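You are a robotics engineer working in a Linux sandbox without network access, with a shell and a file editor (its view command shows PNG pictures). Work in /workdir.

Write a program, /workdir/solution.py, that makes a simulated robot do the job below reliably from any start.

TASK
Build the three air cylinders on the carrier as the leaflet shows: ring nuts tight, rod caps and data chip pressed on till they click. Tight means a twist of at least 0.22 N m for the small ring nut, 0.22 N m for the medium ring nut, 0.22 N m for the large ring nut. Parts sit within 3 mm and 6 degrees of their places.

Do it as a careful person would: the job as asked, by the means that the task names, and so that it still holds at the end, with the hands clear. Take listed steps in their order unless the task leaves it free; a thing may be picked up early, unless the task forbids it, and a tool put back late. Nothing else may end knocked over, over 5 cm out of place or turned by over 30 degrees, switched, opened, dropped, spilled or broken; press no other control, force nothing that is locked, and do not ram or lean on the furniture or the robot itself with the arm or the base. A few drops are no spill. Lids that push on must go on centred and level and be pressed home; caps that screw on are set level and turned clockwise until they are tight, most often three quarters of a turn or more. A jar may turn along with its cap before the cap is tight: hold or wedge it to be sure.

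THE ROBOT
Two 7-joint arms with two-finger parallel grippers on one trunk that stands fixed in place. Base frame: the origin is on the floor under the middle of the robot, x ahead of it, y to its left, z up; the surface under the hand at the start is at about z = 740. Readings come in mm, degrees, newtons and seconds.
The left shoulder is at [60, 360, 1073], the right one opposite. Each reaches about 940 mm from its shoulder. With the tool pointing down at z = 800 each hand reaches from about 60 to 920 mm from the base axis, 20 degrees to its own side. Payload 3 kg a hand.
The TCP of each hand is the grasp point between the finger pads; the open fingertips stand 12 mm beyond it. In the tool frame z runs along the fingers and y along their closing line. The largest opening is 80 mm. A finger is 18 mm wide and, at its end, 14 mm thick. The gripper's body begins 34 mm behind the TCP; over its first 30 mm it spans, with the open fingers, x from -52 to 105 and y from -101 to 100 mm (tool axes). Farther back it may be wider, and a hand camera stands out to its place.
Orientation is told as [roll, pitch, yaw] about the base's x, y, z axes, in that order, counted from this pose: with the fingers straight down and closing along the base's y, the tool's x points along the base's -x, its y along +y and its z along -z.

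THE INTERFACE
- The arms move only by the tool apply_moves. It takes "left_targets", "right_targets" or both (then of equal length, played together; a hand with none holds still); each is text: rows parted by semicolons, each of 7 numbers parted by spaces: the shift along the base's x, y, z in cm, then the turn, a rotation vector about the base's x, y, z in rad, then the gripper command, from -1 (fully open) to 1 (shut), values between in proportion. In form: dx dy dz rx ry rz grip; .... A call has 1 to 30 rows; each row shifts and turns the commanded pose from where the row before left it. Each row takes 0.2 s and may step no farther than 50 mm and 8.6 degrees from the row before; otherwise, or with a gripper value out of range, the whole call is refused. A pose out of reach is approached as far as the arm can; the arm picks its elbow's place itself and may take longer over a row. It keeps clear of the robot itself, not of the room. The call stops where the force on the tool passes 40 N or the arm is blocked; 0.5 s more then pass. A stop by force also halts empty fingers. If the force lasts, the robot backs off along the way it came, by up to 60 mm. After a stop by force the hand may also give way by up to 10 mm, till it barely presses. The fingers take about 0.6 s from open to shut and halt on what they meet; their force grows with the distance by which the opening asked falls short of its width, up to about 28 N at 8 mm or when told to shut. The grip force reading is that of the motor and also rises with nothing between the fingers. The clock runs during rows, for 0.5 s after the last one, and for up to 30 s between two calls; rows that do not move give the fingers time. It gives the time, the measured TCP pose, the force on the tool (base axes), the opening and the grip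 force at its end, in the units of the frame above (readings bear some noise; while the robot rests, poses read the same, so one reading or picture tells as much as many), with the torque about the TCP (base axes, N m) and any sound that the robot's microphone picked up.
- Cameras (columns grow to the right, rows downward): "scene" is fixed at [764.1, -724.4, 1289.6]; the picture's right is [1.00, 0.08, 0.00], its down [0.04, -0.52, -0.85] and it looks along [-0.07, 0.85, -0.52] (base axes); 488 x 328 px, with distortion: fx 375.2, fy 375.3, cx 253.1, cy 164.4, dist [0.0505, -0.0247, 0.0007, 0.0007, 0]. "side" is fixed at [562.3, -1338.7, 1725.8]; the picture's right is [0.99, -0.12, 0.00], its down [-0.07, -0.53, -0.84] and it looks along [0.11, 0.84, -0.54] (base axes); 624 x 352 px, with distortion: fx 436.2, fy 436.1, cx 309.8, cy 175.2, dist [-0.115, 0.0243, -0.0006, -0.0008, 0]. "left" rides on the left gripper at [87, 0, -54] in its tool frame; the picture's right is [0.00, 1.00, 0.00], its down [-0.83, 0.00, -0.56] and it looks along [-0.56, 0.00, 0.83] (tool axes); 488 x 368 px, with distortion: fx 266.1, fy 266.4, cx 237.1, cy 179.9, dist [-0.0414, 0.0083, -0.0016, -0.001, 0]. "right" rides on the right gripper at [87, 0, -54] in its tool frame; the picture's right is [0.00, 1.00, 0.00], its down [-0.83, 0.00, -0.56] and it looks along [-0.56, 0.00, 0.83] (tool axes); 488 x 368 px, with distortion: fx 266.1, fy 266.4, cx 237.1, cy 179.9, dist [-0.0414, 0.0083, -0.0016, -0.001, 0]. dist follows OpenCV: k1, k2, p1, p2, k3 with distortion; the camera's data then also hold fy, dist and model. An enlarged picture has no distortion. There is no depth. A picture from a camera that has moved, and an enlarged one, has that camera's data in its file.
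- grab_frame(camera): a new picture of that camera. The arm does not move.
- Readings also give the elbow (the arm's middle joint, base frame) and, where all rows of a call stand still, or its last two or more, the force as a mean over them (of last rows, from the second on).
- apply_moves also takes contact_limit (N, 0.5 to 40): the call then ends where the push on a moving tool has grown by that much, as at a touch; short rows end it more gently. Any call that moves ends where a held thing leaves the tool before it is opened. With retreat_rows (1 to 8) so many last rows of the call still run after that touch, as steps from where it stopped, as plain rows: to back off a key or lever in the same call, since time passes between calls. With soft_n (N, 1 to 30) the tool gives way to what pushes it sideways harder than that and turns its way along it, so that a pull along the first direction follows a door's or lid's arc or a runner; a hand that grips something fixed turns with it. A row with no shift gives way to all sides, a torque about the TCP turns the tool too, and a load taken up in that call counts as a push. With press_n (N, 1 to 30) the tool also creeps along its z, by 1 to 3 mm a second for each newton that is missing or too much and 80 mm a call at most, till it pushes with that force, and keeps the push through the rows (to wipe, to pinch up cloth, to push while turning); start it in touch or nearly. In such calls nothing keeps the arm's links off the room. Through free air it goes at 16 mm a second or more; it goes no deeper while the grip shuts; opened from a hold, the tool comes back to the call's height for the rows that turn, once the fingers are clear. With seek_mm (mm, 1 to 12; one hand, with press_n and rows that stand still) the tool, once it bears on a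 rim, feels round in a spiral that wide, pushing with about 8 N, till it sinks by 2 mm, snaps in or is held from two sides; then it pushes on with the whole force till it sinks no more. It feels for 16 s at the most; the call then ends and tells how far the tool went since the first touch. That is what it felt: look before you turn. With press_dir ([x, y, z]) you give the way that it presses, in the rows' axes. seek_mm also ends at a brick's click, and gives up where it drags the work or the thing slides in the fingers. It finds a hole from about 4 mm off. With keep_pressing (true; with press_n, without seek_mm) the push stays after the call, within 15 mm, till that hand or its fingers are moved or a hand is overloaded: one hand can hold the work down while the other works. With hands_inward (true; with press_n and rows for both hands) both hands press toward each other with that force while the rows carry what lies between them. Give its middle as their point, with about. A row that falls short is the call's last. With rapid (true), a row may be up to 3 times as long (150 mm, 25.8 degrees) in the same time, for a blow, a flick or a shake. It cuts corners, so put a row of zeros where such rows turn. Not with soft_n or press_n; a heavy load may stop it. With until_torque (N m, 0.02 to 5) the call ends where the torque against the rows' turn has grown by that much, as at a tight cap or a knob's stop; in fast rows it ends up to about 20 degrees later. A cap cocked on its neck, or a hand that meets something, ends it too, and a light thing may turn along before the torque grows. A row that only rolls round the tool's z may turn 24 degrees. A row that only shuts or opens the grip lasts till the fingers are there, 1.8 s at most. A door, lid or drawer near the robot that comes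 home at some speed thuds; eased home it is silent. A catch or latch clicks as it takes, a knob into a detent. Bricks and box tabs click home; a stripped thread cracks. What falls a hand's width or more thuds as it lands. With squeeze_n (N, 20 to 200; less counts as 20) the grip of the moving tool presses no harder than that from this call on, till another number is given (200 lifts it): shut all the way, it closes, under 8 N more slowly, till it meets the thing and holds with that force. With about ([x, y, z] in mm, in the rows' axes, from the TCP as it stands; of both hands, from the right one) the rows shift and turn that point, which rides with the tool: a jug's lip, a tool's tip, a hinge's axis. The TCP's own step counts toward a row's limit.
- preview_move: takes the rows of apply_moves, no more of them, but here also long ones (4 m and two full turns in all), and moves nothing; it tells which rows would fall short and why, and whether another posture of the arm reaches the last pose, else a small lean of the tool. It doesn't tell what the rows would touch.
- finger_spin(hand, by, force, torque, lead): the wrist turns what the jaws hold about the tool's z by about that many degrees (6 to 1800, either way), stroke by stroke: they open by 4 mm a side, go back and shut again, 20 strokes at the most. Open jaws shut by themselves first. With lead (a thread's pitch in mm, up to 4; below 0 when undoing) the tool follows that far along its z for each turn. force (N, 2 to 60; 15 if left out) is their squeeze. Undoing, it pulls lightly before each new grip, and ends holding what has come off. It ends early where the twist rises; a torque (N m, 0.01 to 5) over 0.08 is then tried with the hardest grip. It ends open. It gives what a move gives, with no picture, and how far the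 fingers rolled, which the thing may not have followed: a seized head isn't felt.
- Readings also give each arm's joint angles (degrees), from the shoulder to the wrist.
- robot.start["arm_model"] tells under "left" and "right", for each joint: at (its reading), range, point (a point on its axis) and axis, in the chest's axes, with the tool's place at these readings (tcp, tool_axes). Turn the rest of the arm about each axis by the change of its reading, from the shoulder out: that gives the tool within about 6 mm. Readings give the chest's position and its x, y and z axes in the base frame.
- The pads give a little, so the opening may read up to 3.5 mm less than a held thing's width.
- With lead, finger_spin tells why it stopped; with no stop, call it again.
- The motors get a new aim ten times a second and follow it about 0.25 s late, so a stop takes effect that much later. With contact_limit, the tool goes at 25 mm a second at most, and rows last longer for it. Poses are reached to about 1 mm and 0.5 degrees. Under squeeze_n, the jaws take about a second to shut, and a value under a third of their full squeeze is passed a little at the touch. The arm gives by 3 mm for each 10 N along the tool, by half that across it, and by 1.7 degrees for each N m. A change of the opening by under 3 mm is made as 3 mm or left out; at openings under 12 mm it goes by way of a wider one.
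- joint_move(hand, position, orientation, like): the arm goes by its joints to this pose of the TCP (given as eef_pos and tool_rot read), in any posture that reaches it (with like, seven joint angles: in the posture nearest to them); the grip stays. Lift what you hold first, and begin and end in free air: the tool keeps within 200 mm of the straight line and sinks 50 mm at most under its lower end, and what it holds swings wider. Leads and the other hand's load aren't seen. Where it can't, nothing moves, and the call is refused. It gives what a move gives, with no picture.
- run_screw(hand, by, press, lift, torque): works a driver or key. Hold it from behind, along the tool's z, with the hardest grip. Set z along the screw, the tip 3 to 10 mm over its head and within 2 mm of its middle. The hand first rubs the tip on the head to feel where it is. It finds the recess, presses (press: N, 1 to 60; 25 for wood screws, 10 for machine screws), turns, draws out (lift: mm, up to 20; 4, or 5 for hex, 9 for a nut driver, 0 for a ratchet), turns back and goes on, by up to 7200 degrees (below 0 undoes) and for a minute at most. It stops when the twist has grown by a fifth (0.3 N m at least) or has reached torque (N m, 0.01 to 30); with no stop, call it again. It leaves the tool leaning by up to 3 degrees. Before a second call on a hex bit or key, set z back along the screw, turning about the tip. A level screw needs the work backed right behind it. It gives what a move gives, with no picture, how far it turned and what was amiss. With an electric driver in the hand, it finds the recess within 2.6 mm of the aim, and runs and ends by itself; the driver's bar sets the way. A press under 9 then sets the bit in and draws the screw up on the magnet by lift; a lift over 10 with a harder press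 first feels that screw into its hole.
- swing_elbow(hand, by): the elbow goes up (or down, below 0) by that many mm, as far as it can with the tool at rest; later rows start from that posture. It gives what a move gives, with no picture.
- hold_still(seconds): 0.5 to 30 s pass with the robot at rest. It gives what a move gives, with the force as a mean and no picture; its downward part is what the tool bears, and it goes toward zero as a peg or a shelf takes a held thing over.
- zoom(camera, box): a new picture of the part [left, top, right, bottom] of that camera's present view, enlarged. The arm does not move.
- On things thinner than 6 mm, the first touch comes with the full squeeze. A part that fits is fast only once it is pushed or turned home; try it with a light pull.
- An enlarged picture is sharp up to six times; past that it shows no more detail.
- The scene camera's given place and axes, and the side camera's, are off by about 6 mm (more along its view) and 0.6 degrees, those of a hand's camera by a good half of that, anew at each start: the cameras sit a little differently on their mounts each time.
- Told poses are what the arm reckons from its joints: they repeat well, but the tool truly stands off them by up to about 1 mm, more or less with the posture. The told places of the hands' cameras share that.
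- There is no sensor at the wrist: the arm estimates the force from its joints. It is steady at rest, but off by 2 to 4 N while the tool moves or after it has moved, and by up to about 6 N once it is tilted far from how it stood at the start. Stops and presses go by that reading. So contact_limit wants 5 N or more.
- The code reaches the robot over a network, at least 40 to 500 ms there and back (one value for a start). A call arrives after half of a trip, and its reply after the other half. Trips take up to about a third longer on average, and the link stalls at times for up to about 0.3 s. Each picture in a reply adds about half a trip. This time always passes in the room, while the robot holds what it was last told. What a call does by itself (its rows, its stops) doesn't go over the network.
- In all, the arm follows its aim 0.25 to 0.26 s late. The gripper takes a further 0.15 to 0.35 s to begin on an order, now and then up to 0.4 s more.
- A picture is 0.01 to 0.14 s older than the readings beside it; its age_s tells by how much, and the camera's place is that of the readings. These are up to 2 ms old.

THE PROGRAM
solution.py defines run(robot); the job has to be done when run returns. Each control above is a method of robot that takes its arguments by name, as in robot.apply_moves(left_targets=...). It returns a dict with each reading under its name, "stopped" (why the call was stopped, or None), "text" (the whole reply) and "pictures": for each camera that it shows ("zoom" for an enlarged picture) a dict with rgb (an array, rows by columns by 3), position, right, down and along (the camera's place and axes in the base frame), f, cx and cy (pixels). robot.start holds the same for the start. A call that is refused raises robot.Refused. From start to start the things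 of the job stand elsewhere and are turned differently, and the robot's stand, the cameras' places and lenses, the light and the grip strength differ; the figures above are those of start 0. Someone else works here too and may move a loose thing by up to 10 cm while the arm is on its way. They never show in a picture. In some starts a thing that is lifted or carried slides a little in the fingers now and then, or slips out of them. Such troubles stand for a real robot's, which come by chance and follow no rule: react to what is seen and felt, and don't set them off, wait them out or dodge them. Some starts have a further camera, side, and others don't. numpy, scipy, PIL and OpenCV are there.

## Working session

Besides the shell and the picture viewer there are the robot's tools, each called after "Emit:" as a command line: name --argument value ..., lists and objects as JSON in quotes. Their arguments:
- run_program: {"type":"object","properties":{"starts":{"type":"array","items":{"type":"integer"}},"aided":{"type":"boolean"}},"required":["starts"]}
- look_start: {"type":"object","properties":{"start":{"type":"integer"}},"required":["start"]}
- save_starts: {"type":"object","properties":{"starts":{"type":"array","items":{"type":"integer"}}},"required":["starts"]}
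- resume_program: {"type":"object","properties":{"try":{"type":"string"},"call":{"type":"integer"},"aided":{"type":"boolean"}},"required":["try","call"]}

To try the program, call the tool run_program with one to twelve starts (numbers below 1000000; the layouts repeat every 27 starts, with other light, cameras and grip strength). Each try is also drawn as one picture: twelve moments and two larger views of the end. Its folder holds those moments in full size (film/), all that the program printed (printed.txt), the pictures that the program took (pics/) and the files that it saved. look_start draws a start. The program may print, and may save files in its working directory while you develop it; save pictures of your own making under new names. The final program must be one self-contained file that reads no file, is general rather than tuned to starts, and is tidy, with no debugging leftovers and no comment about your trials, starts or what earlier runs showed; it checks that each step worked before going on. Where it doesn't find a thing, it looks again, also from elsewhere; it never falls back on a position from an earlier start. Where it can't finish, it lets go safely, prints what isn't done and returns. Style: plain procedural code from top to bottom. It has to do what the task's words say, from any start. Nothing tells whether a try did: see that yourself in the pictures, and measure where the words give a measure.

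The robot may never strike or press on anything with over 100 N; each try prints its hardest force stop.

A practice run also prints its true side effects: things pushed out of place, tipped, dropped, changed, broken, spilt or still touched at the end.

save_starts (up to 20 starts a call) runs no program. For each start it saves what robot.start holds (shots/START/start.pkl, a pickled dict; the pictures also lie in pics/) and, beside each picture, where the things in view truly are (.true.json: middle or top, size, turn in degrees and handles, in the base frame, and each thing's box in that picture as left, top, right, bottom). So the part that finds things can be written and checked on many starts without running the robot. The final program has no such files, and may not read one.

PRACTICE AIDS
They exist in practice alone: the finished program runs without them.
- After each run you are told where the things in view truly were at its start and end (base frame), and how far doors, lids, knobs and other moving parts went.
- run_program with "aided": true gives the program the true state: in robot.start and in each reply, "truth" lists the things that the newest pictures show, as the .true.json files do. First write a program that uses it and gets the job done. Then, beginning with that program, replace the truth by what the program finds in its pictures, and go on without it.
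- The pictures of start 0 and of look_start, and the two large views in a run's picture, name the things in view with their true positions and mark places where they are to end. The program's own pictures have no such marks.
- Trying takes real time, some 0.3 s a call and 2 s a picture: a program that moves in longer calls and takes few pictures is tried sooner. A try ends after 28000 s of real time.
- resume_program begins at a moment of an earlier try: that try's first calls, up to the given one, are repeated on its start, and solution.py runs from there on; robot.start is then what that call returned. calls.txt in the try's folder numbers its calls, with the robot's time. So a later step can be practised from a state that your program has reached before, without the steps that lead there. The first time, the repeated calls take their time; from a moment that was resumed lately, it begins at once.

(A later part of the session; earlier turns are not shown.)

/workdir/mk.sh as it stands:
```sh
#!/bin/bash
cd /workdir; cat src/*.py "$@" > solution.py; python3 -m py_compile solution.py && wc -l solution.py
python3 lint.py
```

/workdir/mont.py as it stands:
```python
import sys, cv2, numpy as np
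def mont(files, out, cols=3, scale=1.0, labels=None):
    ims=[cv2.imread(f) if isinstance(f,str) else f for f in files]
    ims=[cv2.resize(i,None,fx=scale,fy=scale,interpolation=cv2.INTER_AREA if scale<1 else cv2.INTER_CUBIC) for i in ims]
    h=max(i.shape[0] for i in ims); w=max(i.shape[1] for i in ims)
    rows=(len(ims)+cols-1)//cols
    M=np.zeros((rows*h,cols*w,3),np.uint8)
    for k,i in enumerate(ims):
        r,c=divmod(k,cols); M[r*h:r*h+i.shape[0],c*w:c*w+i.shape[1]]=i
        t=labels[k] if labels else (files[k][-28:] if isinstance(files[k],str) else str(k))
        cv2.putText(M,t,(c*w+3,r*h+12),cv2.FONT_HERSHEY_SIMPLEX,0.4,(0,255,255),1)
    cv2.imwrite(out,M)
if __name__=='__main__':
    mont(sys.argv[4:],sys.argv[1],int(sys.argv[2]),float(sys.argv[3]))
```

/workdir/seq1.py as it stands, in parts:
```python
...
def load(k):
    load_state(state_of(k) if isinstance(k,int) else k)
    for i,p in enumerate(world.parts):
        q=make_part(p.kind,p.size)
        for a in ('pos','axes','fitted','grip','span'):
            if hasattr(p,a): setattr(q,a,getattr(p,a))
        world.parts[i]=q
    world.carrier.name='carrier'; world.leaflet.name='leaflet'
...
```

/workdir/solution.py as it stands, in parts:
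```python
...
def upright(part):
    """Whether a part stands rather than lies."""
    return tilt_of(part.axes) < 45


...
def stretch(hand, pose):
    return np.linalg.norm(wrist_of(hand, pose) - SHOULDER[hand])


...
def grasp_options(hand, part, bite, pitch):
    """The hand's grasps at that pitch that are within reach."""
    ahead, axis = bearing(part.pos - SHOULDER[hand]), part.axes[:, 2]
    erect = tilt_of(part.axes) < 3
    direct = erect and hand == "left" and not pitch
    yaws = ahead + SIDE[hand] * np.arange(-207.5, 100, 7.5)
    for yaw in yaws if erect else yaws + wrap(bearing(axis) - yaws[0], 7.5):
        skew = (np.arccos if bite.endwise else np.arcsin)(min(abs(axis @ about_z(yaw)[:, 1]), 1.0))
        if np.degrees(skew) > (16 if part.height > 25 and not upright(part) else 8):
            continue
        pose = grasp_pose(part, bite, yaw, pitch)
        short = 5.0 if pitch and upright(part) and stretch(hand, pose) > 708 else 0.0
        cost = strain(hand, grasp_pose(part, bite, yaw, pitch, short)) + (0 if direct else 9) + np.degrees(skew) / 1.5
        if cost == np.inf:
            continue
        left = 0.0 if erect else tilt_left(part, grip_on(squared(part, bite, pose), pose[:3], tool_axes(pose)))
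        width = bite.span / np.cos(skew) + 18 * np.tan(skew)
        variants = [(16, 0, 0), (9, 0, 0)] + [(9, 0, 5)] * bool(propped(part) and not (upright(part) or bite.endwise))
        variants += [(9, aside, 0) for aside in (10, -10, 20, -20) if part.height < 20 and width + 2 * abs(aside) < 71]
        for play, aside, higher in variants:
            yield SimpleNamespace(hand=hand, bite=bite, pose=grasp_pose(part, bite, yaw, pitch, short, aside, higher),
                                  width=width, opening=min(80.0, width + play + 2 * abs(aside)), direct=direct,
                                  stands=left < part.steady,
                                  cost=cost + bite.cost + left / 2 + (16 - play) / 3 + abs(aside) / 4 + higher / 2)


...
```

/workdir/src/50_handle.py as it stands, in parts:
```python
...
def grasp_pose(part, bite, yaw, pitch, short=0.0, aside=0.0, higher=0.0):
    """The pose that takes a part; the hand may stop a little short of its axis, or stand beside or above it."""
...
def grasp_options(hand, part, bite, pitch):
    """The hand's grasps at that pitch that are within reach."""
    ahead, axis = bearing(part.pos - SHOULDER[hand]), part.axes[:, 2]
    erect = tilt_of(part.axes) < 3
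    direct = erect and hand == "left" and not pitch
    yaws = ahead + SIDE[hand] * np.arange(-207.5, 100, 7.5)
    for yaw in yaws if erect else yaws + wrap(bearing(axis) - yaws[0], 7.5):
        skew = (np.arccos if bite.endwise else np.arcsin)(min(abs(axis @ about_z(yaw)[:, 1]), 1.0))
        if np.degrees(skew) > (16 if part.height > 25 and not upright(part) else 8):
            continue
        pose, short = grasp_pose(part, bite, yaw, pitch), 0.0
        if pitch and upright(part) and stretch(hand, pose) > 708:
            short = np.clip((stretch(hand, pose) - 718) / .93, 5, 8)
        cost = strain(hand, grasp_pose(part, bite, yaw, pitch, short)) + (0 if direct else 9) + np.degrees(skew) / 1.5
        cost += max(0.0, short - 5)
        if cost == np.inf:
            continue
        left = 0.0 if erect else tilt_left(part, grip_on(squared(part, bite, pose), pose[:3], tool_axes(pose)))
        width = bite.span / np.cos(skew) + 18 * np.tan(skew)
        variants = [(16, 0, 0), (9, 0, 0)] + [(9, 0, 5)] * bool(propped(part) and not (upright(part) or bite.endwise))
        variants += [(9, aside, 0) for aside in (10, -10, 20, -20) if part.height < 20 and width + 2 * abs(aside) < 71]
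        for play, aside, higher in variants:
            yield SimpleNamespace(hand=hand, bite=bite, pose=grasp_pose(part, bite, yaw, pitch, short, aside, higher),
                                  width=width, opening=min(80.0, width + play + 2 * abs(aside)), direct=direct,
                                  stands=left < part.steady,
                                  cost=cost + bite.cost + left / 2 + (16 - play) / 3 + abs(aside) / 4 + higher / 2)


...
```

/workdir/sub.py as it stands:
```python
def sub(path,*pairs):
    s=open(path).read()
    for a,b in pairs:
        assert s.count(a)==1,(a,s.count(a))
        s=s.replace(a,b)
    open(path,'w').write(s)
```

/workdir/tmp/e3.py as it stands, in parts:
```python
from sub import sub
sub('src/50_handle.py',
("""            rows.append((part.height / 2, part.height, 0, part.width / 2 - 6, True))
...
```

```bash
cd /workdir && python3 - <<'E'
from sub import sub
sub('src/50_handle.py',
("""        pose, short = grasp_pose(part, bite, yaw, pitch), 0.0
        if pitch and upright(part) and stretch(hand, pose) > 708:
            short = np.clip((stretch(hand, pose) - 718) / .93, 5, 8)
""","""        pose = grasp_pose(part, bite, yaw, pitch)
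        far = pitch and upright(part) and stretch(hand, pose) > 708
        short = np.clip(stretch(hand, pose) - 717, 5, 8) if far else 0.0
"""),
("        cost += max(0.0, short - 5)\n",""))
E
./mk.sh && diff bak/solution_v5.py solution.py; cp solution.py bak/solution_v6.py; rm -rf bak/src_v6; cp -r src bak/src_v6
```

```text
1897 solution.py
unused: []
long lines: []
world attrs never set: set()
794c794
<     if not (330 < length < 716 and -201 - abs(pose[4]) / 6 < wound < 100 - .7 * sideways and outward > -48):
---
>     if not (330 < length < 720.5 and -201 - abs(pose[4]) / 6 < wound < 100 - .7 * sideways and outward > -48):
797c797,798
<     awkward = abs(wound) / 60 + abs(pose[4]) / 8 + (sideways + max(0.0, -outward)) / 12 + max(0.0, length - 705) / 3
---
>     awkward = abs(wound) / 60 + abs(pose[4]) / 8 + (sideways + max(0.0, -outward)) / 12
>     awkward += max(0.0, length - 705) / 3 + 2.5 * max(0.0, length - 716)
1425c1426,1427
<         short = 5.0 if pitch and upright(part) and stretch(hand, pose) > 708 else 0.0
---
>         far = pitch and upright(part) and stretch(hand, pose) > 708
>         short = np.clip(stretch(hand, pose) - 717, 5, 8) if far else 0.0
```

Emit:
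run_program --starts '[65,66,67,68,69,70,71,72,73,74,75,76]'

```text
start 65: the program ran to its end; ended at 1230 s after 605 calls; force stops 0; side effects: none; picture: runs/046_start65/film.png
truly, at the start (base frame, mm): small barrel middle [772.0, 342.0, 771.0], turned -108.0 degrees; small piston middle [714.0, -63.0, 788.0], turned -90.0 degrees; small spring middle [620.0, 485.0, 757.0], turned -70.0 degrees; small guide bush middle [634.0, 377.0, 751.0], turned -75.0 degrees; medium barrel middle [898.0, 63.0, 771.0], turned -75.0 degrees; medium piston middle [652.0, 316.0, 788.0], turned -94.0 degrees; medium spring middle [582.0, -24.0, 757.0], turned -94.0 degrees; medium guide bush middle [698.0, 459.0, 751.0], turned -58.0 degrees; large barrel middle [627.0, 34.0, 771.0], turned -109.0 degrees; large piston middle [706.0, 387.0, 788.0], turned -77.0 degrees; large spring middle [632.0, -70.0, 757.0], turned -104.0 degrees; large guide bush middle [881.0, 408.0, 751.0], turned -121.0 degrees; small ring nut middle [827.0, -159.0, 748.0], turned -112.0 degrees; small rod cap middle [646.0, -172.0, 748.0], turned -116.0 degrees; medium ring nut middle [740.0, 595.0, 748.0], turned -105.0 degrees; medium rod cap middle [885.0, -260.0, 748.0], turned -113.0 degrees
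truly, at the end (base frame, mm): small barrel middle [766.0, 242.0, 783.0], turned -91.0 degrees; small piston middle [766.0, 242.0, 810.0], turned -61.0 degrees; small spring middle [765.0, 242.0, 791.0], turned -84.0 degrees; small guide bush middle [766.0, 242.0, 819.0], turned -82.0 degrees; medium barrel middle [766.0, 160.0, 783.0], turned -1.0 degrees; medium piston middle [766.0, 160.0, 810.0], turned -115.0 degrees; medium spring middle [766.0, 159.0, 791.0], turned -60.0 degrees; medium guide bush middle [766.0, 160.0, 819.0], turned -71.0 degrees; large barrel middle [766.0, 68.0, 783.0], turned -91.0 degrees; large piston middle [766.0, 68.0, 810.0], turned -81.0 degrees; large spring middle [765.0, 67.0, 791.0], turned -69.0 degrees; large guide bush middle [766.0, 68.0, 819.0], turned -130.0 degrees; small ring nut middle [766.0, 242.0, 813.0], turned -69.0 degrees; small rod cap middle [766.0, 242.0, 858.0], turned -77.0 degrees; medium ring nut middle [766.0, 160.0, 813.0], turned -144.0 degrees; medium rod cap middle [766.0, 160.0, 858.0], turned -61.0 degrees
the small ring nut is not where it was; looking for it
the three cylinders are built

start 66: the program ran to its end; ended at 1153 s after 546 calls; force stops 0; side effects: none; picture: runs/046_start66/film.png
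truly, at the start (base frame, mm): small barrel middle [822.0, 388.0, 771.0], turned -62.0 degrees; small piston middle [642.0, 32.0, 788.0], turned -99.0 degrees; small spring middle [666.0, 518.0, 757.0], turned -57.0 degrees; small guide bush middle [655.0, 430.0, 751.0], turned -125.0 degrees; medium barrel middle [838.0, -38.0, 771.0], turned -77.0 degrees; medium piston middle [591.0, 275.0, 788.0], turned -118.0 degrees; medium spring middle [637.0, -94.0, 757.0], turned -72.0 degrees; medium guide bush middle [750.0, 463.0, 751.0], turned -83.0 degrees; large barrel middle [702.0, -77.0, 771.0], turned -104.0 degrees; large piston middle [662.0, 306.0, 788.0], turned -56.0 degrees; large spring middle [616.0, -181.0, 757.0], turned -69.0 degrees; large guide bush middle [847.0, 465.0, 751.0], turned -127.0 degrees; small ring nut middle [773.0, -109.0, 748.0], turned -75.0 degrees; small rod cap middle [726.0, -173.0, 748.0], turned -70.0 degrees; medium ring nut middle [606.0, 521.0, 748.0], turned -103.0 degrees; medium rod cap middle [846.0, -271.0, 748.0], turned -54.0 degrees
truly, at the end (base frame, mm): small barrel middle [766.0, 242.0, 783.0], turned -91.0 degrees; small piston middle [766.0, 242.0, 810.0], turned -75.0 degrees; small spring middle [767.0, 242.0, 791.0], turned -73.0 degrees; small guide bush middle [766.0, 242.0, 819.0], turned -130.0 degrees; medium barrel middle [766.0, 160.0, 783.0], turned -1.0 degrees; medium piston middle [766.0, 160.0, 810.0], turned -112.0 degrees; medium spring middle [766.0, 159.0, 791.0], turned -36.0 degrees; medium guide bush middle [766.0, 160.0, 819.0], turned -92.0 degrees; large barrel middle [766.0, 68.0, 783.0], turned -91.0 degrees; large piston middle [766.0, 68.0, 810.0], turned -53.0 degrees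; large spring middle [765.0, 67.0, 791.0], turned -27.0 degrees; large guide bush middle [766.0, 68.0, 819.0], turned -138.0 degrees; small ring nut middle [766.0, 242.0, 813.0], turned -51.0 degrees; small rod cap middle [766.0, 242.0, 858.0], turned -25.0 degrees; medium ring nut middle [766.0, 160.0, 813.0], turned -138.0 degrees; medium rod cap middle [766.0, 160.0, 858.0], turned -18.0 degrees
the small guide bush slipped out of the fingers; looking for it
the small guide bush slipped out of the fingers; looking for it
the three cylinders are built

start 67: the program ran to its end; ended at 1110 s after 540 calls; force stops 0; side effects: none; picture: runs/046_start67/film.png
truly, at the start (base frame, mm): small barrel middle [875.0, 377.0, 771.0], turned -76.0 degrees; small piston middle [739.0, -37.0, 788.0], turned -82.0 degrees; small spring middle [742.0, 560.0, 757.0], turned -54.0 degrees; small guide bush middle [647.0, 373.0, 751.0], turned -109.0 degrees; medium barrel middle [761.0, -91.0, 771.0], turned -90.0 degrees; medium piston middle [570.0, 313.0, 788.0], turned -112.0 degrees; medium spring middle [790.0, -163.0, 757.0], turned -97.0 degrees; medium guide bush middle [697.0, 481.0, 751.0], turned -64.0 degrees; large barrel middle [630.0, 6.0, 771.0], turned -63.0 degrees; large piston middle [752.0, 341.0, 788.0], turned -95.0 degrees; large spring middle [625.0, -78.0, 757.0], turned -94.0 degrees; large guide bush middle [831.0, 452.0, 751.0], turned -54.0 degrees; small ring nut middle [863.0, -49.0, 748.0], turned -91.0 degrees; small rod cap middle [557.0, -192.0, 748.0], turned -59.0 degrees; medium ring nut middle [631.0, 590.0, 748.0], turned -81.0 degrees; medium rod cap middle [844.0, -273.0, 748.0], turned -102.0 degrees
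truly, at the end (base frame, mm): small barrel middle [766.0, 242.0, 783.0], turned -91.0 degrees; small piston middle [766.0, 242.0, 810.0], turned -55.0 degrees; small spring middle [765.0, 242.0, 791.0], turned -74.0 degrees; small guide bush middle [766.0, 242.0, 819.0], turned -115.0 degrees; medium barrel middle [766.0, 160.0, 783.0], turned -91.0 degrees; medium piston middle [767.0, 160.0, 810.0], turned -110.0 degrees; medium guide bush middle [766.0, 160.0, 819.0], turned -78.0 degrees; large barrel middle [766.0, 68.0, 783.0], turned -1.0 degrees; large piston middle [766.0, 68.0, 810.0], turned -66.0 degrees; large spring middle [766.0, 67.0, 791.0], turned -56.0 degrees; large guide bush middle [766.0, 68.0, 819.0], turned -65.0 degrees; small ring nut middle [766.0, 242.0, 813.0], turned -89.0 degrees; small rod cap middle [766.0, 242.0, 858.0], turned -14.0 degrees; medium ring nut middle [766.0, 160.0, 813.0], turned -127.0 degrees; medium rod cap middle [767.0, 160.0, 858.0], turned -46.0 degrees; large ring nut middle [766.0, 68.0, 813.0], turned -67.0 degrees
the three cylinders are built

start 68: the program ran to its end; ended at 1269 s after 584 calls; force stops 0; side effects: none; picture: runs/046_start68/film.png
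truly, at the start (base frame, mm): small barrel middle [800.0, 381.0, 771.0], turned -88.0 degrees; small piston middle [616.0, -90.0, 788.0], turned -65.0 degrees; small spring middle [847.0, 469.0, 757.0], turned -79.0 degrees; small guide bush middle [615.0, 449.0, 751.0], turned -83.0 degrees; medium barrel middle [696.0, -55.0, 771.0], turned -111.0 degrees; medium piston middle [666.0, 324.0, 788.0], turned -60.0 degrees; medium spring middle [764.0, -80.0, 757.0], turned -61.0 degrees; medium guide bush middle [764.0, 467.0, 751.0], turned -81.0 degrees; large barrel middle [616.0, 22.0, 771.0], turned -96.0 degrees; large piston middle [740.0, 362.0, 788.0], turned -67.0 degrees; large spring middle [589.0, -157.0, 757.0], turned -121.0 degrees; large guide bush middle [895.0, 354.0, 751.0], turned -120.0 degrees; small ring nut middle [813.0, -168.0, 748.0], turned -99.0 degrees; small rod cap middle [649.0, -134.0, 748.0], turned -59.0 degrees; medium ring nut middle [647.0, 591.0, 748.0], turned -64.0 degrees; medium rod cap middle [738.0, -137.0, 748.0], turned -108.0 degrees
truly, at the end (base frame, mm): small barrel middle [766.0, 242.0, 783.0], turned -91.0 degrees; small piston middle [766.0, 242.0, 810.0], turned -30.0 degrees; small spring middle [764.0, 242.0, 791.0], turned -91.0 degrees; small guide bush middle [766.0, 242.0, 819.0], turned -95.0 degrees; medium barrel middle [766.0, 160.0, 783.0], turned -91.0 degrees; medium piston middle [766.0, 160.0, 810.0], turned -59.0 degrees; medium spring middle [766.0, 159.0, 791.0], turned -44.0 degrees; medium guide bush middle [766.0, 160.0, 819.0], turned -94.0 degrees; large barrel middle [766.0, 68.0, 783.0], turned -91.0 degrees; large piston middle [766.0, 68.0, 810.0], turned -48.0 degrees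; large spring middle [765.0, 68.0, 791.0], turned -95.0 degrees; large guide bush middle [766.0, 68.0, 819.0], turned -140.0 degrees; small ring nut middle [766.0, 242.0, 813.0], turned -40.0 degrees; small rod cap middle [766.0, 242.0, 858.0], turned -21.0 degrees; medium ring nut middle [766.0, 160.0, 813.0], turned 161.0 degrees; medium rod cap middle [766.0, 160.0, 858.0], turned -67.0 degrees
the large barrel is not where it was; looking for it
the large guide bush slipped out of the fingers; looking for it
the medium ring nut sits askew in the fingers; taking it afresh
the medium ring nut sits askew in the fingers; taking it afresh
the three cylinders are built

start 69: the program ran to its end; ended at 974 s after 511 calls; force stops 0; side effects: none; picture: runs/046_start69/film.png
truly, at the start (base frame, mm): small barrel middle [854.0, 353.0, 771.0], turned -124.0 degrees; small piston middle [540.0, -2.0, 788.0], turned -90.0 degrees; small spring middle [619.0, 450.0, 757.0], turned -83.0 degrees; small guide bush middle [551.0, 422.0, 751.0], turned -87.0 degrees; medium barrel middle [860.0, -27.0, 771.0], turned -82.0 degrees; medium piston middle [607.0, 310.0, 788.0], turned -67.0 degrees; medium spring middle [650.0, -122.0, 757.0], turned -82.0 degrees; medium guide bush middle [639.0, 379.0, 751.0], turned -71.0 degrees; large barrel middle [643.0, 10.0, 771.0], turned -92.0 degrees; large piston middle [719.0, 351.0, 788.0], turned -70.0 degrees; large spring middle [614.0, -182.0, 757.0], turned -116.0 degrees; large guide bush middle [809.0, 476.0, 751.0], turned -108.0 degrees; small ring nut middle [892.0, -114.0, 748.0], turned -58.0 degrees; small rod cap middle [564.0, -208.0, 748.0], turned -126.0 degrees; medium ring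 nut middle [588.0, 566.0, 748.0], turned -105.0 degrees; medium rod cap middle [838.0, -221.0, 748.0], turned -70.0 degrees
truly, at the end (base frame, mm): small barrel middle [766.0, 242.0, 783.0], turned -91.0 degrees; small piston middle [766.0, 242.0, 810.0], turned -56.0 degrees; small spring middle [766.0, 241.0, 791.0], turned -95.0 degrees; small guide bush middle [766.0, 242.0, 819.0], turned -98.0 degrees; medium barrel middle [766.0, 160.0, 783.0], turned -91.0 degrees; medium piston middle [766.0, 160.0, 810.0], turned -64.0 degrees; medium spring middle [765.0, 160.0, 791.0], turned -9.0 degrees; medium guide bush middle [766.0, 160.0, 819.0], turned -76.0 degrees; large barrel middle [766.0, 68.0, 783.0], turned -91.0 degrees; large piston middle [766.0, 68.0, 810.0], turned -64.0 degrees; large spring middle [766.0, 68.0, 791.0], turned -105.0 degrees; large guide bush middle [766.0, 68.0, 819.0], turned -127.0 degrees; small ring nut middle [766.0, 242.0, 813.0], turned -34.0 degrees; small rod cap middle [766.0, 242.0, 858.0], turned -79.0 degrees; medium ring nut middle [766.0, 160.0, 813.0], turned -146.0 degrees; medium rod cap middle [766.0, 160.0, 858.0], turned -19.0 degrees
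the three cylinders are built

start 70: the program ran to its end; ended at 1085 s after 549 calls; force stops 0; side effects: none; picture: runs/046_start70/film.png
truly, at the start (base frame, mm): small barrel middle [690.0, 368.0, 771.0], turned -116.0 degrees; small piston middle [638.0, -41.0, 788.0], turned -67.0 degrees; small spring middle [708.0, 543.0, 757.0], turned -104.0 degrees; small guide bush middle [562.0, 424.0, 751.0], turned -89.0 degrees; medium barrel middle [863.0, -14.0, 771.0], turned -108.0 degrees; medium piston middle [614.0, 371.0, 788.0], turned -74.0 degrees; medium spring middle [808.0, -118.0, 757.0], turned -123.0 degrees; medium guide bush middle [765.0, 381.0, 751.0], turned -106.0 degrees; large barrel middle [624.0, 67.0, 771.0], turned -85.0 degrees; large piston middle [606.0, 287.0, 788.0], turned -69.0 degrees; large spring middle [615.0, -90.0, 757.0], turned -95.0 degrees; large guide bush middle [919.0, 378.0, 751.0], turned -120.0 degrees; small ring nut middle [818.0, -179.0, 748.0], turned -60.0 degrees; small rod cap middle [690.0, -114.0, 748.0], turned -111.0 degrees; medium ring nut middle [642.0, 452.0, 748.0], turned -120.0 degrees; medium rod cap middle [876.0, -213.0, 748.0], turned -81.0 degrees
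truly, at the end (base frame, mm): small barrel middle [766.0, 242.0, 783.0], turned 179.0 degrees; small piston middle [766.0, 242.0, 810.0], turned -36.0 degrees; small spring middle [765.0, 241.0, 791.0], turned -124.0 degrees; small guide bush middle [766.0, 242.0, 819.0], turned -100.0 degrees; medium barrel middle [766.0, 160.0, 783.0], turned -91.0 degrees; medium piston middle [766.0, 160.0, 810.0], turned -77.0 degrees; medium spring middle [767.0, 159.0, 791.0], turned -77.0 degrees; medium guide bush middle [766.0, 160.0, 819.0], turned -110.0 degrees; large barrel middle [766.0, 68.0, 783.0], turned -91.0 degrees; large piston middle [766.0, 68.0, 810.0], turned -64.0 degrees; large spring middle [765.0, 67.0, 791.0], turned -60.0 degrees; large guide bush middle [766.0, 68.0, 819.0], turned -158.0 degrees; small ring nut middle [766.0, 242.0, 813.0], turned -44.0 degrees; small rod cap middle [766.0, 242.0, 858.0], turned -77.0 degrees; medium ring nut middle [766.0, 160.0, 813.0], turned -154.0 degrees; medium rod cap middle [766.0, 160.0, 858.0], turned -32.0 degrees
the medium barrel is not where it was; looking for it
the small rod cap slipped out of the fingers; looking for it
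the three cylinders are built

start 71: the program ran to its end; ended at 1062 s after 577 calls; force stops 0; side effects: none; picture: runs/046_start71/film.png
truly, at the start (base frame, mm): small barrel middle [863.0, 280.0, 771.0], turned -101.0 degrees; small piston middle [646.0, 47.0, 788.0], turned -62.0 degrees; small spring middle [671.0, 547.0, 757.0], turned -89.0 degrees; small guide bush middle [569.0, 378.0, 751.0], turned -82.0 degrees; medium barrel middle [869.0, 5.0, 771.0], turned -112.0 degrees; medium piston middle [637.0, 350.0, 788.0], turned -126.0 degrees; medium spring middle [594.0, -133.0, 757.0], turned -67.0 degrees; medium guide bush middle [677.0, 440.0, 751.0], turned -104.0 degrees; large barrel middle [692.0, -93.0, 771.0], turned -103.0 degrees; large piston middle [740.0, 370.0, 788.0], turned -116.0 degrees; large spring middle [670.0, -19.0, 757.0], turned -55.0 degrees; large guide bush middle [798.0, 476.0, 751.0], turned -108.0 degrees; small ring nut middle [863.0, -87.0, 748.0], turned -123.0 degrees; small rod cap middle [562.0, -234.0, 748.0], turned -56.0 degrees; medium ring nut middle [582.0, 559.0, 748.0], turned -128.0 degrees; medium rod cap middle [781.0, -130.0, 748.0], turned -101.0 degrees
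truly, at the end (base frame, mm): small barrel middle [766.0, 242.0, 783.0], turned -91.0 degrees; small piston middle [766.0, 242.0, 810.0], turned -37.0 degrees; small spring middle [768.0, 242.0, 791.0], turned -105.0 degrees; small guide bush middle [766.0, 242.0, 819.0], turned -77.0 degrees; medium barrel middle [766.0, 160.0, 783.0], turned 179.0 degrees; medium piston middle [766.0, 160.0, 810.0], turned -128.0 degrees; medium spring middle [765.0, 159.0, 791.0], turned -26.0 degrees; medium guide bush middle [766.0, 160.0, 819.0], turned -116.0 degrees; large barrel middle [766.0, 68.0, 783.0], turned -91.0 degrees; large piston middle [766.0, 68.0, 810.0], turned -105.0 degrees; large spring middle [765.0, 68.0, 791.0], turned -56.0 degrees; large guide bush middle [766.0, 68.0, 819.0], turned -115.0 degrees; small ring nut middle [766.0, 242.0, 813.0], turned -75.0 degrees; small rod cap middle [766.0, 242.0, 858.0], turned -11.0 degrees; medium ring nut middle [766.0, 160.0, 813.0], turned -169.0 degrees; medium rod cap middle [766.0, 160.0, 858.0], turned -63.0 degrees
the small guide bush slipped out of the fingers; looking for it
the small guide bush slipped out of the fingers; looking for it
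the large ring nut slipped out of the fingers; looking for it
the medium rod cap slipped out of the fingers; looking for it
the three cylinders are built

start 72: the program ran to its end; ended at 1083 s after 572 calls; force stops 0; side effects: none; picture: runs/046_start72/film.png
truly, at the start (base frame, mm): small barrel middle [836.0, 331.0, 771.0], turned -104.0 degrees; small piston middle [655.0, -86.0, 788.0], turned -103.0 degrees; small spring middle [625.0, 488.0, 757.0], turned -62.0 degrees; small guide bush middle [640.0, 376.0, 751.0], turned -107.0 degrees; medium barrel middle [889.0, 12.0, 771.0], turned -88.0 degrees; medium piston middle [579.0, 368.0, 788.0], turned -92.0 degrees; medium spring middle [839.0, -98.0, 757.0], turned -92.0 degrees; medium guide bush middle [837.0, 433.0, 751.0], turned -97.0 degrees; large barrel middle [583.0, 6.0, 771.0], turned -58.0 degrees; large piston middle [628.0, 304.0, 788.0], turned -106.0 degrees; large spring middle [572.0, -95.0, 757.0], turned -124.0 degrees; large guide bush middle [727.0, 377.0, 751.0], turned -108.0 degrees; small ring nut middle [844.0, -155.0, 748.0], turned -111.0 degrees; small rod cap middle [724.0, -292.0, 748.0], turned -105.0 degrees; medium ring nut middle [714.0, 597.0, 748.0], turned -87.0 degrees; medium rod cap middle [841.0, -231.0, 748.0], turned -63.0 degrees
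truly, at the end (base frame, mm): small barrel middle [766.0, 242.0, 783.0], turned -91.0 degrees; small piston middle [766.0, 241.0, 810.0], turned -70.0 degrees; small spring middle [766.0, 241.0, 791.0], turned -78.0 degrees; small guide bush middle [766.0, 242.0, 819.0], turned -104.0 degrees; medium barrel middle [766.0, 160.0, 783.0], turned -1.0 degrees; medium piston middle [766.0, 160.0, 810.0], turned -95.0 degrees; medium spring middle [765.0, 159.0, 791.0], turned -90.0 degrees; medium guide bush middle [766.0, 160.0, 819.0], turned -106.0 degrees; large barrel middle [766.0, 68.0, 783.0], turned -1.0 degrees; large piston middle [766.0, 68.0, 810.0], turned -103.0 degrees; large spring middle [765.0, 67.0, 791.0], turned -85.0 degrees; large guide bush middle [766.0, 68.0, 819.0], turned -90.0 degrees; small ring nut middle [766.0, 242.0, 813.0], turned -114.0 degrees; small rod cap middle [766.0, 241.0, 858.0], turned -91.0 degrees; medium ring nut middle [766.0, 160.0, 813.0], turned -167.0 degrees; medium rod cap middle [766.0, 160.0, 858.0], turned -14.0 degrees
the small guide bush slipped out of the fingers; looking for it
the small rod cap slipped out of the fingers; looking for it
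the three cylinders are built

start 73: the program ran to its end; ended at 1083 s after 544 calls; force stops 0; side effects: none; picture: runs/046_start73/film.png
truly, at the start (base frame, mm): small barrel middle [809.0, 366.0, 771.0], turned -101.0 degrees; small piston middle [640.0, 60.0, 788.0], turned -60.0 degrees; small spring middle [767.0, 519.0, 757.0], turned -59.0 degrees; small guide bush middle [595.0, 434.0, 751.0], turned -105.0 degrees; medium barrel middle [786.0, -76.0, 771.0], turned -81.0 degrees; medium piston middle [624.0, 278.0, 788.0], turned -104.0 degrees; medium spring middle [677.0, -154.0, 757.0], turned -67.0 degrees; medium guide bush middle [732.0, 421.0, 751.0], turned -102.0 degrees; large barrel middle [695.0, -70.0, 771.0], turned -72.0 degrees; large piston middle [682.0, 352.0, 788.0], turned -81.0 degrees; large spring middle [578.0, -145.0, 757.0], turned -57.0 degrees; large guide bush middle [797.0, 451.0, 751.0], turned -81.0 degrees; small ring nut middle [853.0, -130.0, 748.0], turned -114.0 degrees; small rod cap middle [621.0, -208.0, 748.0], turned -91.0 degrees; medium ring nut middle [566.0, 512.0, 748.0], turned -110.0 degrees; medium rod cap middle [803.0, -219.0, 748.0], turned -122.0 degrees
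truly, at the end (base frame, mm): small barrel middle [766.0, 242.0, 783.0], turned -91.0 degrees; small piston middle [766.0, 241.0, 810.0], turned -36.0 degrees; small spring middle [767.0, 241.0, 791.0], turned -37.0 degrees; small guide bush middle [766.0, 241.0, 819.0], turned -116.0 degrees; medium barrel middle [766.0, 160.0, 783.0], turned -1.0 degrees; medium piston middle [766.0, 160.0, 810.0], turned -99.0 degrees; medium spring middle [764.0, 160.0, 791.0], turned -25.0 degrees; medium guide bush middle [766.0, 160.0, 819.0], turned -109.0 degrees; large barrel middle [766.0, 68.0, 783.0], turned -91.0 degrees; large piston middle [766.0, 68.0, 810.0], turned -83.0 degrees; large spring middle [766.0, 68.0, 791.0], turned -16.0 degrees; large guide bush middle [766.0, 68.0, 819.0], turned -91.0 degrees; small ring nut middle [766.0, 242.0, 813.0], turned -93.0 degrees; small rod cap middle [766.0, 241.0, 858.0], turned -48.0 degrees; medium ring nut middle [766.0, 160.0, 813.0], turned -150.0 degrees; medium rod cap middle [766.0, 160.0, 858.0], turned -74.0 degrees
the small ring nut is not where it was; looking for it
the three cylinders are built

start 74: the program ran to its end; ended at 1309 s after 577 calls; force stops 1, the hardest at 40 N; side effects: none; picture: runs/046_start74/film.png
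truly, at the start (base frame, mm): small barrel middle [720.0, 331.0, 771.0], turned -74.0 degrees; small piston middle [581.0, -64.0, 788.0], turned -122.0 degrees; small spring middle [754.0, 416.0, 757.0], turned -96.0 degrees; small guide bush middle [545.0, 359.0, 751.0], turned -96.0 degrees; medium barrel middle [792.0, -43.0, 771.0], turned -76.0 degrees; medium piston middle [571.0, 277.0, 788.0], turned -70.0 degrees; medium spring middle [708.0, -169.0, 757.0], turned -73.0 degrees; medium guide bush middle [701.0, 403.0, 751.0], turned -127.0 degrees; large barrel middle [710.0, -77.0, 771.0], turned -73.0 degrees; large piston middle [653.0, 298.0, 788.0], turned -84.0 degrees; large spring middle [616.0, -195.0, 757.0], turned -74.0 degrees; large guide bush middle [785.0, 470.0, 751.0], turned -101.0 degrees; small ring nut middle [782.0, -152.0, 748.0], turned -69.0 degrees; small rod cap middle [543.0, -244.0, 748.0], turned -94.0 degrees; medium ring nut middle [729.0, 608.0, 748.0], turned -94.0 degrees; medium rod cap middle [772.0, -212.0, 748.0], turned -92.0 degrees
truly, at the end (base frame, mm): small barrel middle [766.0, 242.0, 783.0], turned -91.0 degrees; small piston middle [766.0, 242.0, 810.0], turned -86.0 degrees; small spring middle [766.0, 242.0, 791.0], turned -135.0 degrees; small guide bush middle [766.0, 242.0, 819.0], turned -100.0 degrees; medium barrel middle [766.0, 160.0, 783.0], turned 0.0 degrees; medium piston middle [766.0, 160.0, 810.0], turned -62.0 degrees; medium spring middle [767.0, 159.0, 791.0], turned 1.0 degrees; medium guide bush middle [766.0, 160.0, 819.0], turned -133.0 degrees; large barrel middle [766.0, 68.0, 783.0], turned -91.0 degrees; large piston middle [766.0, 68.0, 810.0], turned -82.0 degrees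; large spring middle [767.0, 69.0, 791.0], turned -42.0 degrees; large guide bush middle [766.0, 68.0, 819.0], turned -107.0 degrees; small ring nut middle [766.0, 242.0, 813.0], turned -60.0 degrees; small rod cap middle [766.0, 242.0, 858.0], turned -45.0 degrees; medium ring nut middle [766.0, 160.0, 813.0], turned -133.0 degrees; medium rod cap middle [766.0, 160.0, 858.0], turned -43.0 degrees
the medium barrel does not sit in its place; looking for it
the large barrel is not where it was; looking for it
the three cylinders are built

start 75: the program ran to its end; ended at 1371 s after 633 calls; force stops 0; side effects: none; picture: runs/046_start75/film.png
truly, at the start (base frame, mm): small barrel middle [799.0, 383.0, 771.0], turned -76.0 degrees; small piston middle [677.0, -106.0, 788.0], turned -81.0 degrees; small spring middle [747.0, 542.0, 757.0], turned -63.0 degrees; small guide bush middle [667.0, 452.0, 751.0], turned -77.0 degrees; medium barrel middle [814.0, -82.0, 771.0], turned -79.0 degrees; medium piston middle [636.0, 341.0, 788.0], turned -97.0 degrees; medium spring middle [722.0, -121.0, 757.0], turned -110.0 degrees; medium guide bush middle [738.0, 447.0, 751.0], turned -75.0 degrees; large barrel middle [736.0, -50.0, 771.0], turned -97.0 degrees; large piston middle [721.0, 355.0, 788.0], turned -118.0 degrees; large spring middle [625.0, -56.0, 757.0], turned -63.0 degrees; large guide bush middle [873.0, 320.0, 751.0], turned -103.0 degrees; small ring nut middle [791.0, -178.0, 748.0], turned -80.0 degrees; small rod cap middle [550.0, -178.0, 748.0], turned -57.0 degrees; medium ring nut middle [603.0, 543.0, 748.0], turned -75.0 degrees; medium rod cap middle [878.0, -198.0, 748.0], turned -69.0 degrees
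truly, at the end (base frame, mm): small barrel middle [766.0, 242.0, 783.0], turned -91.0 degrees; small piston middle [766.0, 242.0, 810.0], turned -47.0 degrees; small spring middle [765.0, 242.0, 791.0], turned -80.0 degrees; small guide bush middle [766.0, 242.0, 819.0], turned -89.0 degrees; medium barrel middle [766.0, 160.0, 783.0], turned 89.0 degrees; medium piston middle [766.0, 160.0, 810.0], turned -98.0 degrees; medium spring middle [766.0, 161.0, 791.0], turned -72.0 degrees; medium guide bush middle [766.0, 160.0, 819.0], turned -86.0 degrees; large barrel middle [766.0, 68.0, 783.0], turned -1.0 degrees; large piston middle [766.0, 68.0, 810.0], turned -119.0 degrees; large spring middle [766.0, 67.0, 791.0], turned -30.0 degrees; large guide bush middle [766.0, 68.0, 819.0], turned -129.0 degrees; small ring nut middle [766.0, 242.0, 813.0], turned -52.0 degrees; small rod cap middle [766.0, 242.0, 858.0], turned -12.0 degrees; medium ring nut middle [766.0, 160.0, 813.0], turned -123.0 degrees; medium rod cap middle [766.0, 160.0, 858.0], turned 15.0 degrees
the small barrel slipped out of the fingers; looking for it
the medium barrel does not sit in its place; looking for it
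the medium barrel is not where it was; looking for it
the large rod cap slipped out of the fingers; looking for it
the three cylinders are built

start 76: the program ran to its end; ended at 1252 s after 553 calls; force stops 0; side effects: none; picture: runs/046_start76/film.png
truly, at the start (base frame, mm): small barrel middle [875.0, 270.0, 771.0], turned -114.0 degrees; small piston middle [549.0, -25.0, 788.0], turned -116.0 degrees; small spring middle [735.0, 443.0, 757.0], turned -121.0 degrees; small guide bush middle [654.0, 378.0, 751.0], turned -120.0 degrees; medium barrel middle [789.0, -47.0, 771.0], turned -95.0 degrees; medium piston middle [639.0, 290.0, 788.0], turned -104.0 degrees; medium spring middle [771.0, -193.0, 757.0], turned -72.0 degrees; medium guide bush middle [680.0, 439.0, 751.0], turned -89.0 degrees; large barrel middle [677.0, -92.0, 771.0], turned -87.0 degrees; large piston middle [720.0, 358.0, 788.0], turned -126.0 degrees; large spring middle [623.0, -77.0, 757.0], turned -90.0 degrees; large guide bush middle [898.0, 398.0, 751.0], turned -87.0 degrees; small ring nut middle [790.0, -134.0, 748.0], turned -65.0 degrees; small rod cap middle [651.0, -181.0, 748.0], turned -86.0 degrees; medium ring nut middle [718.0, 591.0, 748.0], turned -105.0 degrees; medium rod cap middle [796.0, -241.0, 748.0], turned -109.0 degrees
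truly, at the end (base frame, mm): small barrel middle [766.0, 242.0, 783.0], turned -91.0 degrees; small piston middle [766.0, 242.0, 810.0], turned -82.0 degrees; small spring middle [766.0, 243.0, 791.0], turned -133.0 degrees; small guide bush middle [766.0, 242.0, 819.0], turned -155.0 degrees; medium barrel middle [766.0, 160.0, 783.0], turned -91.0 degrees; medium piston middle [766.0, 160.0, 810.0], turned -100.0 degrees; medium spring middle [765.0, 160.0, 791.0], turned -80.0 degrees; medium guide bush middle [766.0, 160.0, 819.0], turned -101.0 degrees; large barrel middle [766.0, 68.0, 783.0], turned -91.0 degrees; large piston middle [766.0, 68.0, 810.0], turned -122.0 degrees; large spring middle [766.0, 68.0, 791.0], turned -55.0 degrees; large guide bush middle [766.0, 68.0, 819.0], turned -95.0 degrees; small ring nut middle [766.0, 242.0, 813.0], turned -44.0 degrees; small rod cap middle [766.0, 242.0, 858.0], turned -41.0 degrees; medium ring nut middle [766.0, 160.0, 813.0], turned -141.0 degrees; medium rod cap middle [766.0, 160.0, 858.0], turned -77.0 degrees
the three cylinders are built
```

```bash
cd /workdir && ls runs/046_start65/film | tr '\n' ' '; grep -n -i -E "stop|force" runs/046_start74/calls.txt | head; python3 - <<'E'
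import cv2,glob
from mont import mont
ims=[];lab=[]
for s in range(65,77):
    f=sorted(glob.glob(f'runs/046_start{s}/pics/*_zoom.png'),key=lambda f:int(f.split('/')[-1].split('_')[0]))[-1]
    im=cv2.imread(f'runs/046_start{s}/film.png'); 
    ims.append(im[600:1000,22:618]); lab.append(str(s))
mont(ims,'m.png',3,.85,lab)
E
```

```text
00_0s.png 01_43s.png 02_77s.png 03_118s.png 04_179s.png 05_249s.png 06_347s.png 07_486s.png 08_678s.png 09_826s.png 10_1075s.png 11_1230s.png 
```

View /workdir/m.png

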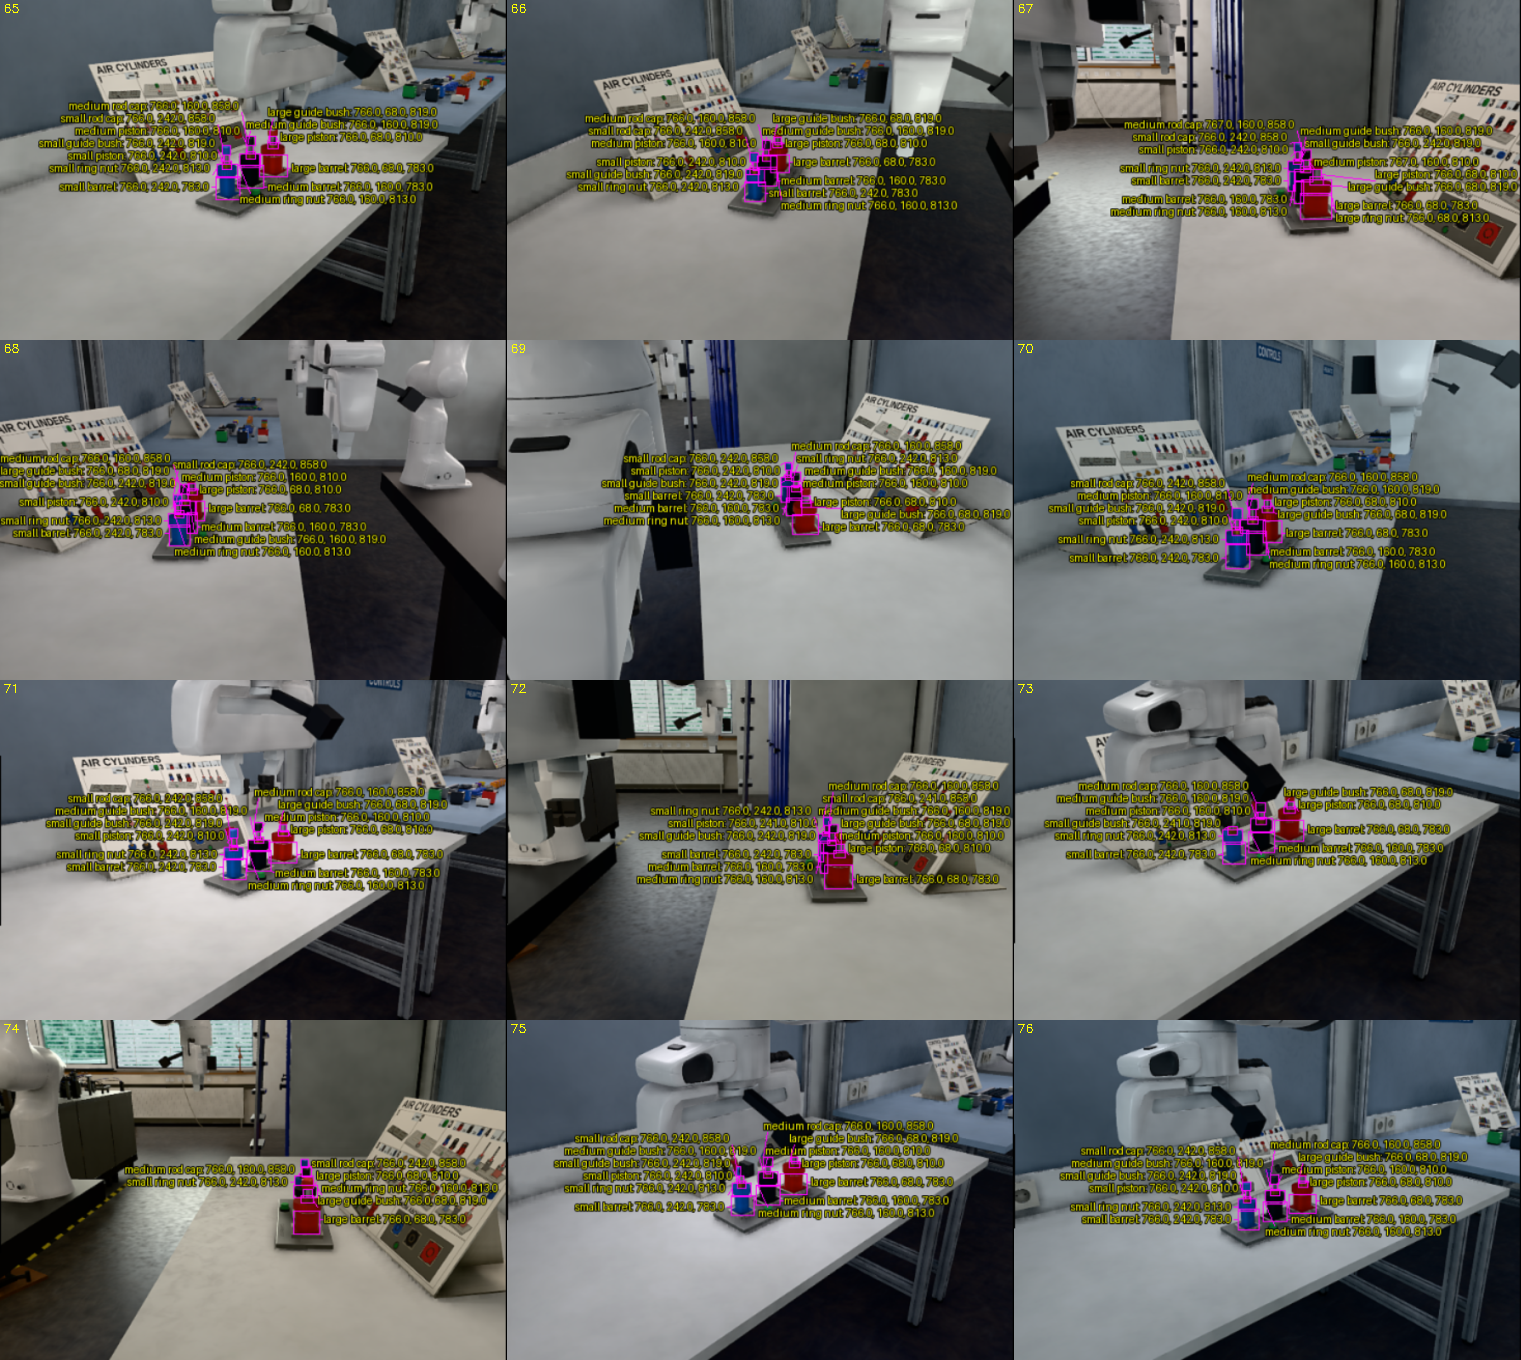

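```bash
cd /workdir && cat > seq.py <<'E'
import sys,glob,json,cv2
from mont import mont
run,a,b=sys.argv[1],int(sys.argv[2]),int(sys.argv[3])
fs=[f for f in sorted(glob.glob(f'runs/{run}/pics/*.png'),key=lambda f:int(f.split('/')[-1].split('_')[0])) if a<=int(f.split('/')[-1].split('_')[0])<=b]
lab=[f.split('/')[-1][:-4]+' '+' '.join(f'{v:.0f}' for v in json.load(open(f[:-4]+'.json'))['position']) for f in fs]
mont(fs,'m.png',int(sys.argv[4]) if len(sys.argv)>4 else 6,float(sys.argv[5]) if len(sys.argv)>5 else .5,lab); print(len(fs))
E
mv seq.py pseq.py; python3 pseq.py 046_start74 88 190; sed -n '85,175p' runs/046_start74/calls.txt | awk '{printf "%s:%s:%s ", $1,$2,substr($4,1,5)}'
```

```text
37
85:136.4:zoom 86:142.6:apply 87:142.9:previ 88:147.7:apply 89:148.0:zoom 90:152.1:apply 91:154.1:apply 92:154.5:zoom 93:156.7:apply 94:157.1:zoom 95:158.1:previ 96:162.9:apply 97:163.3:zoom 98:166.8:apply 99:168.3:apply 100:170.4:apply 101:176.4:apply 102:177.7:apply 103:178.1:previ 104:182.8:apply 105:183.2:zoom 106:187.0:apply 107:189.0:apply 108:189.4:zoom 109:191.7:apply 110:192.0:zoom 111:196.0:apply 112:197.5:apply 113:199.0:apply 114:199.4:zoom 115:202.7:apply 116:203.1:zoom 117:207.2:apply 118:207.6:zoom 119:211.7:apply 120:213.0:apply 121:213.4:grab_ 122:219.0:zoom 123:220.2:zoom 124:221.3:zoom 125:222.4:zoom 126:223.5:zoom 127:227.6:apply 128:228.0:grab_ 129:234.2:zoom 130:235.8:zoom 131:240.5:previ 132:243.2:apply 133:243.6:zoom 134:247.3:apply 135:249.4:apply 136:249.8:zoom 137:251.9:apply 138:252.3:zoom 139:255.1:apply 140:255.5:zoom 141:257.7:apply 142:260.1:apply 143:261.4:apply 144:262.9:apply 145:263.2:zoom 146:263.9:zoom 147:264.9:previ 148:268.3:apply 149:268.7:zoom 150:270.9:apply 151:276.6:apply 152:277.9:apply 153:281.8:apply 154:282.2:zoom 155:282.8:zoom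 156:283.4:zoom 157:284.1:zoom 158:285.6:apply 159:286.0:grab_ 160:292.3:zoom 161:293.5:zoom 162:294.6:zoom 163:295.9:zoom 164:297.0:zoom 165:300.7:apply 166:301.0:grab_ 167:306.7:zoom 168:312.6:apply 169:313.0:previ 170:318.2:apply 171:318.6:zoom 172:322.5:apply 173:324.5:apply 174:324.8:zoom 175:327.1:apply 
```

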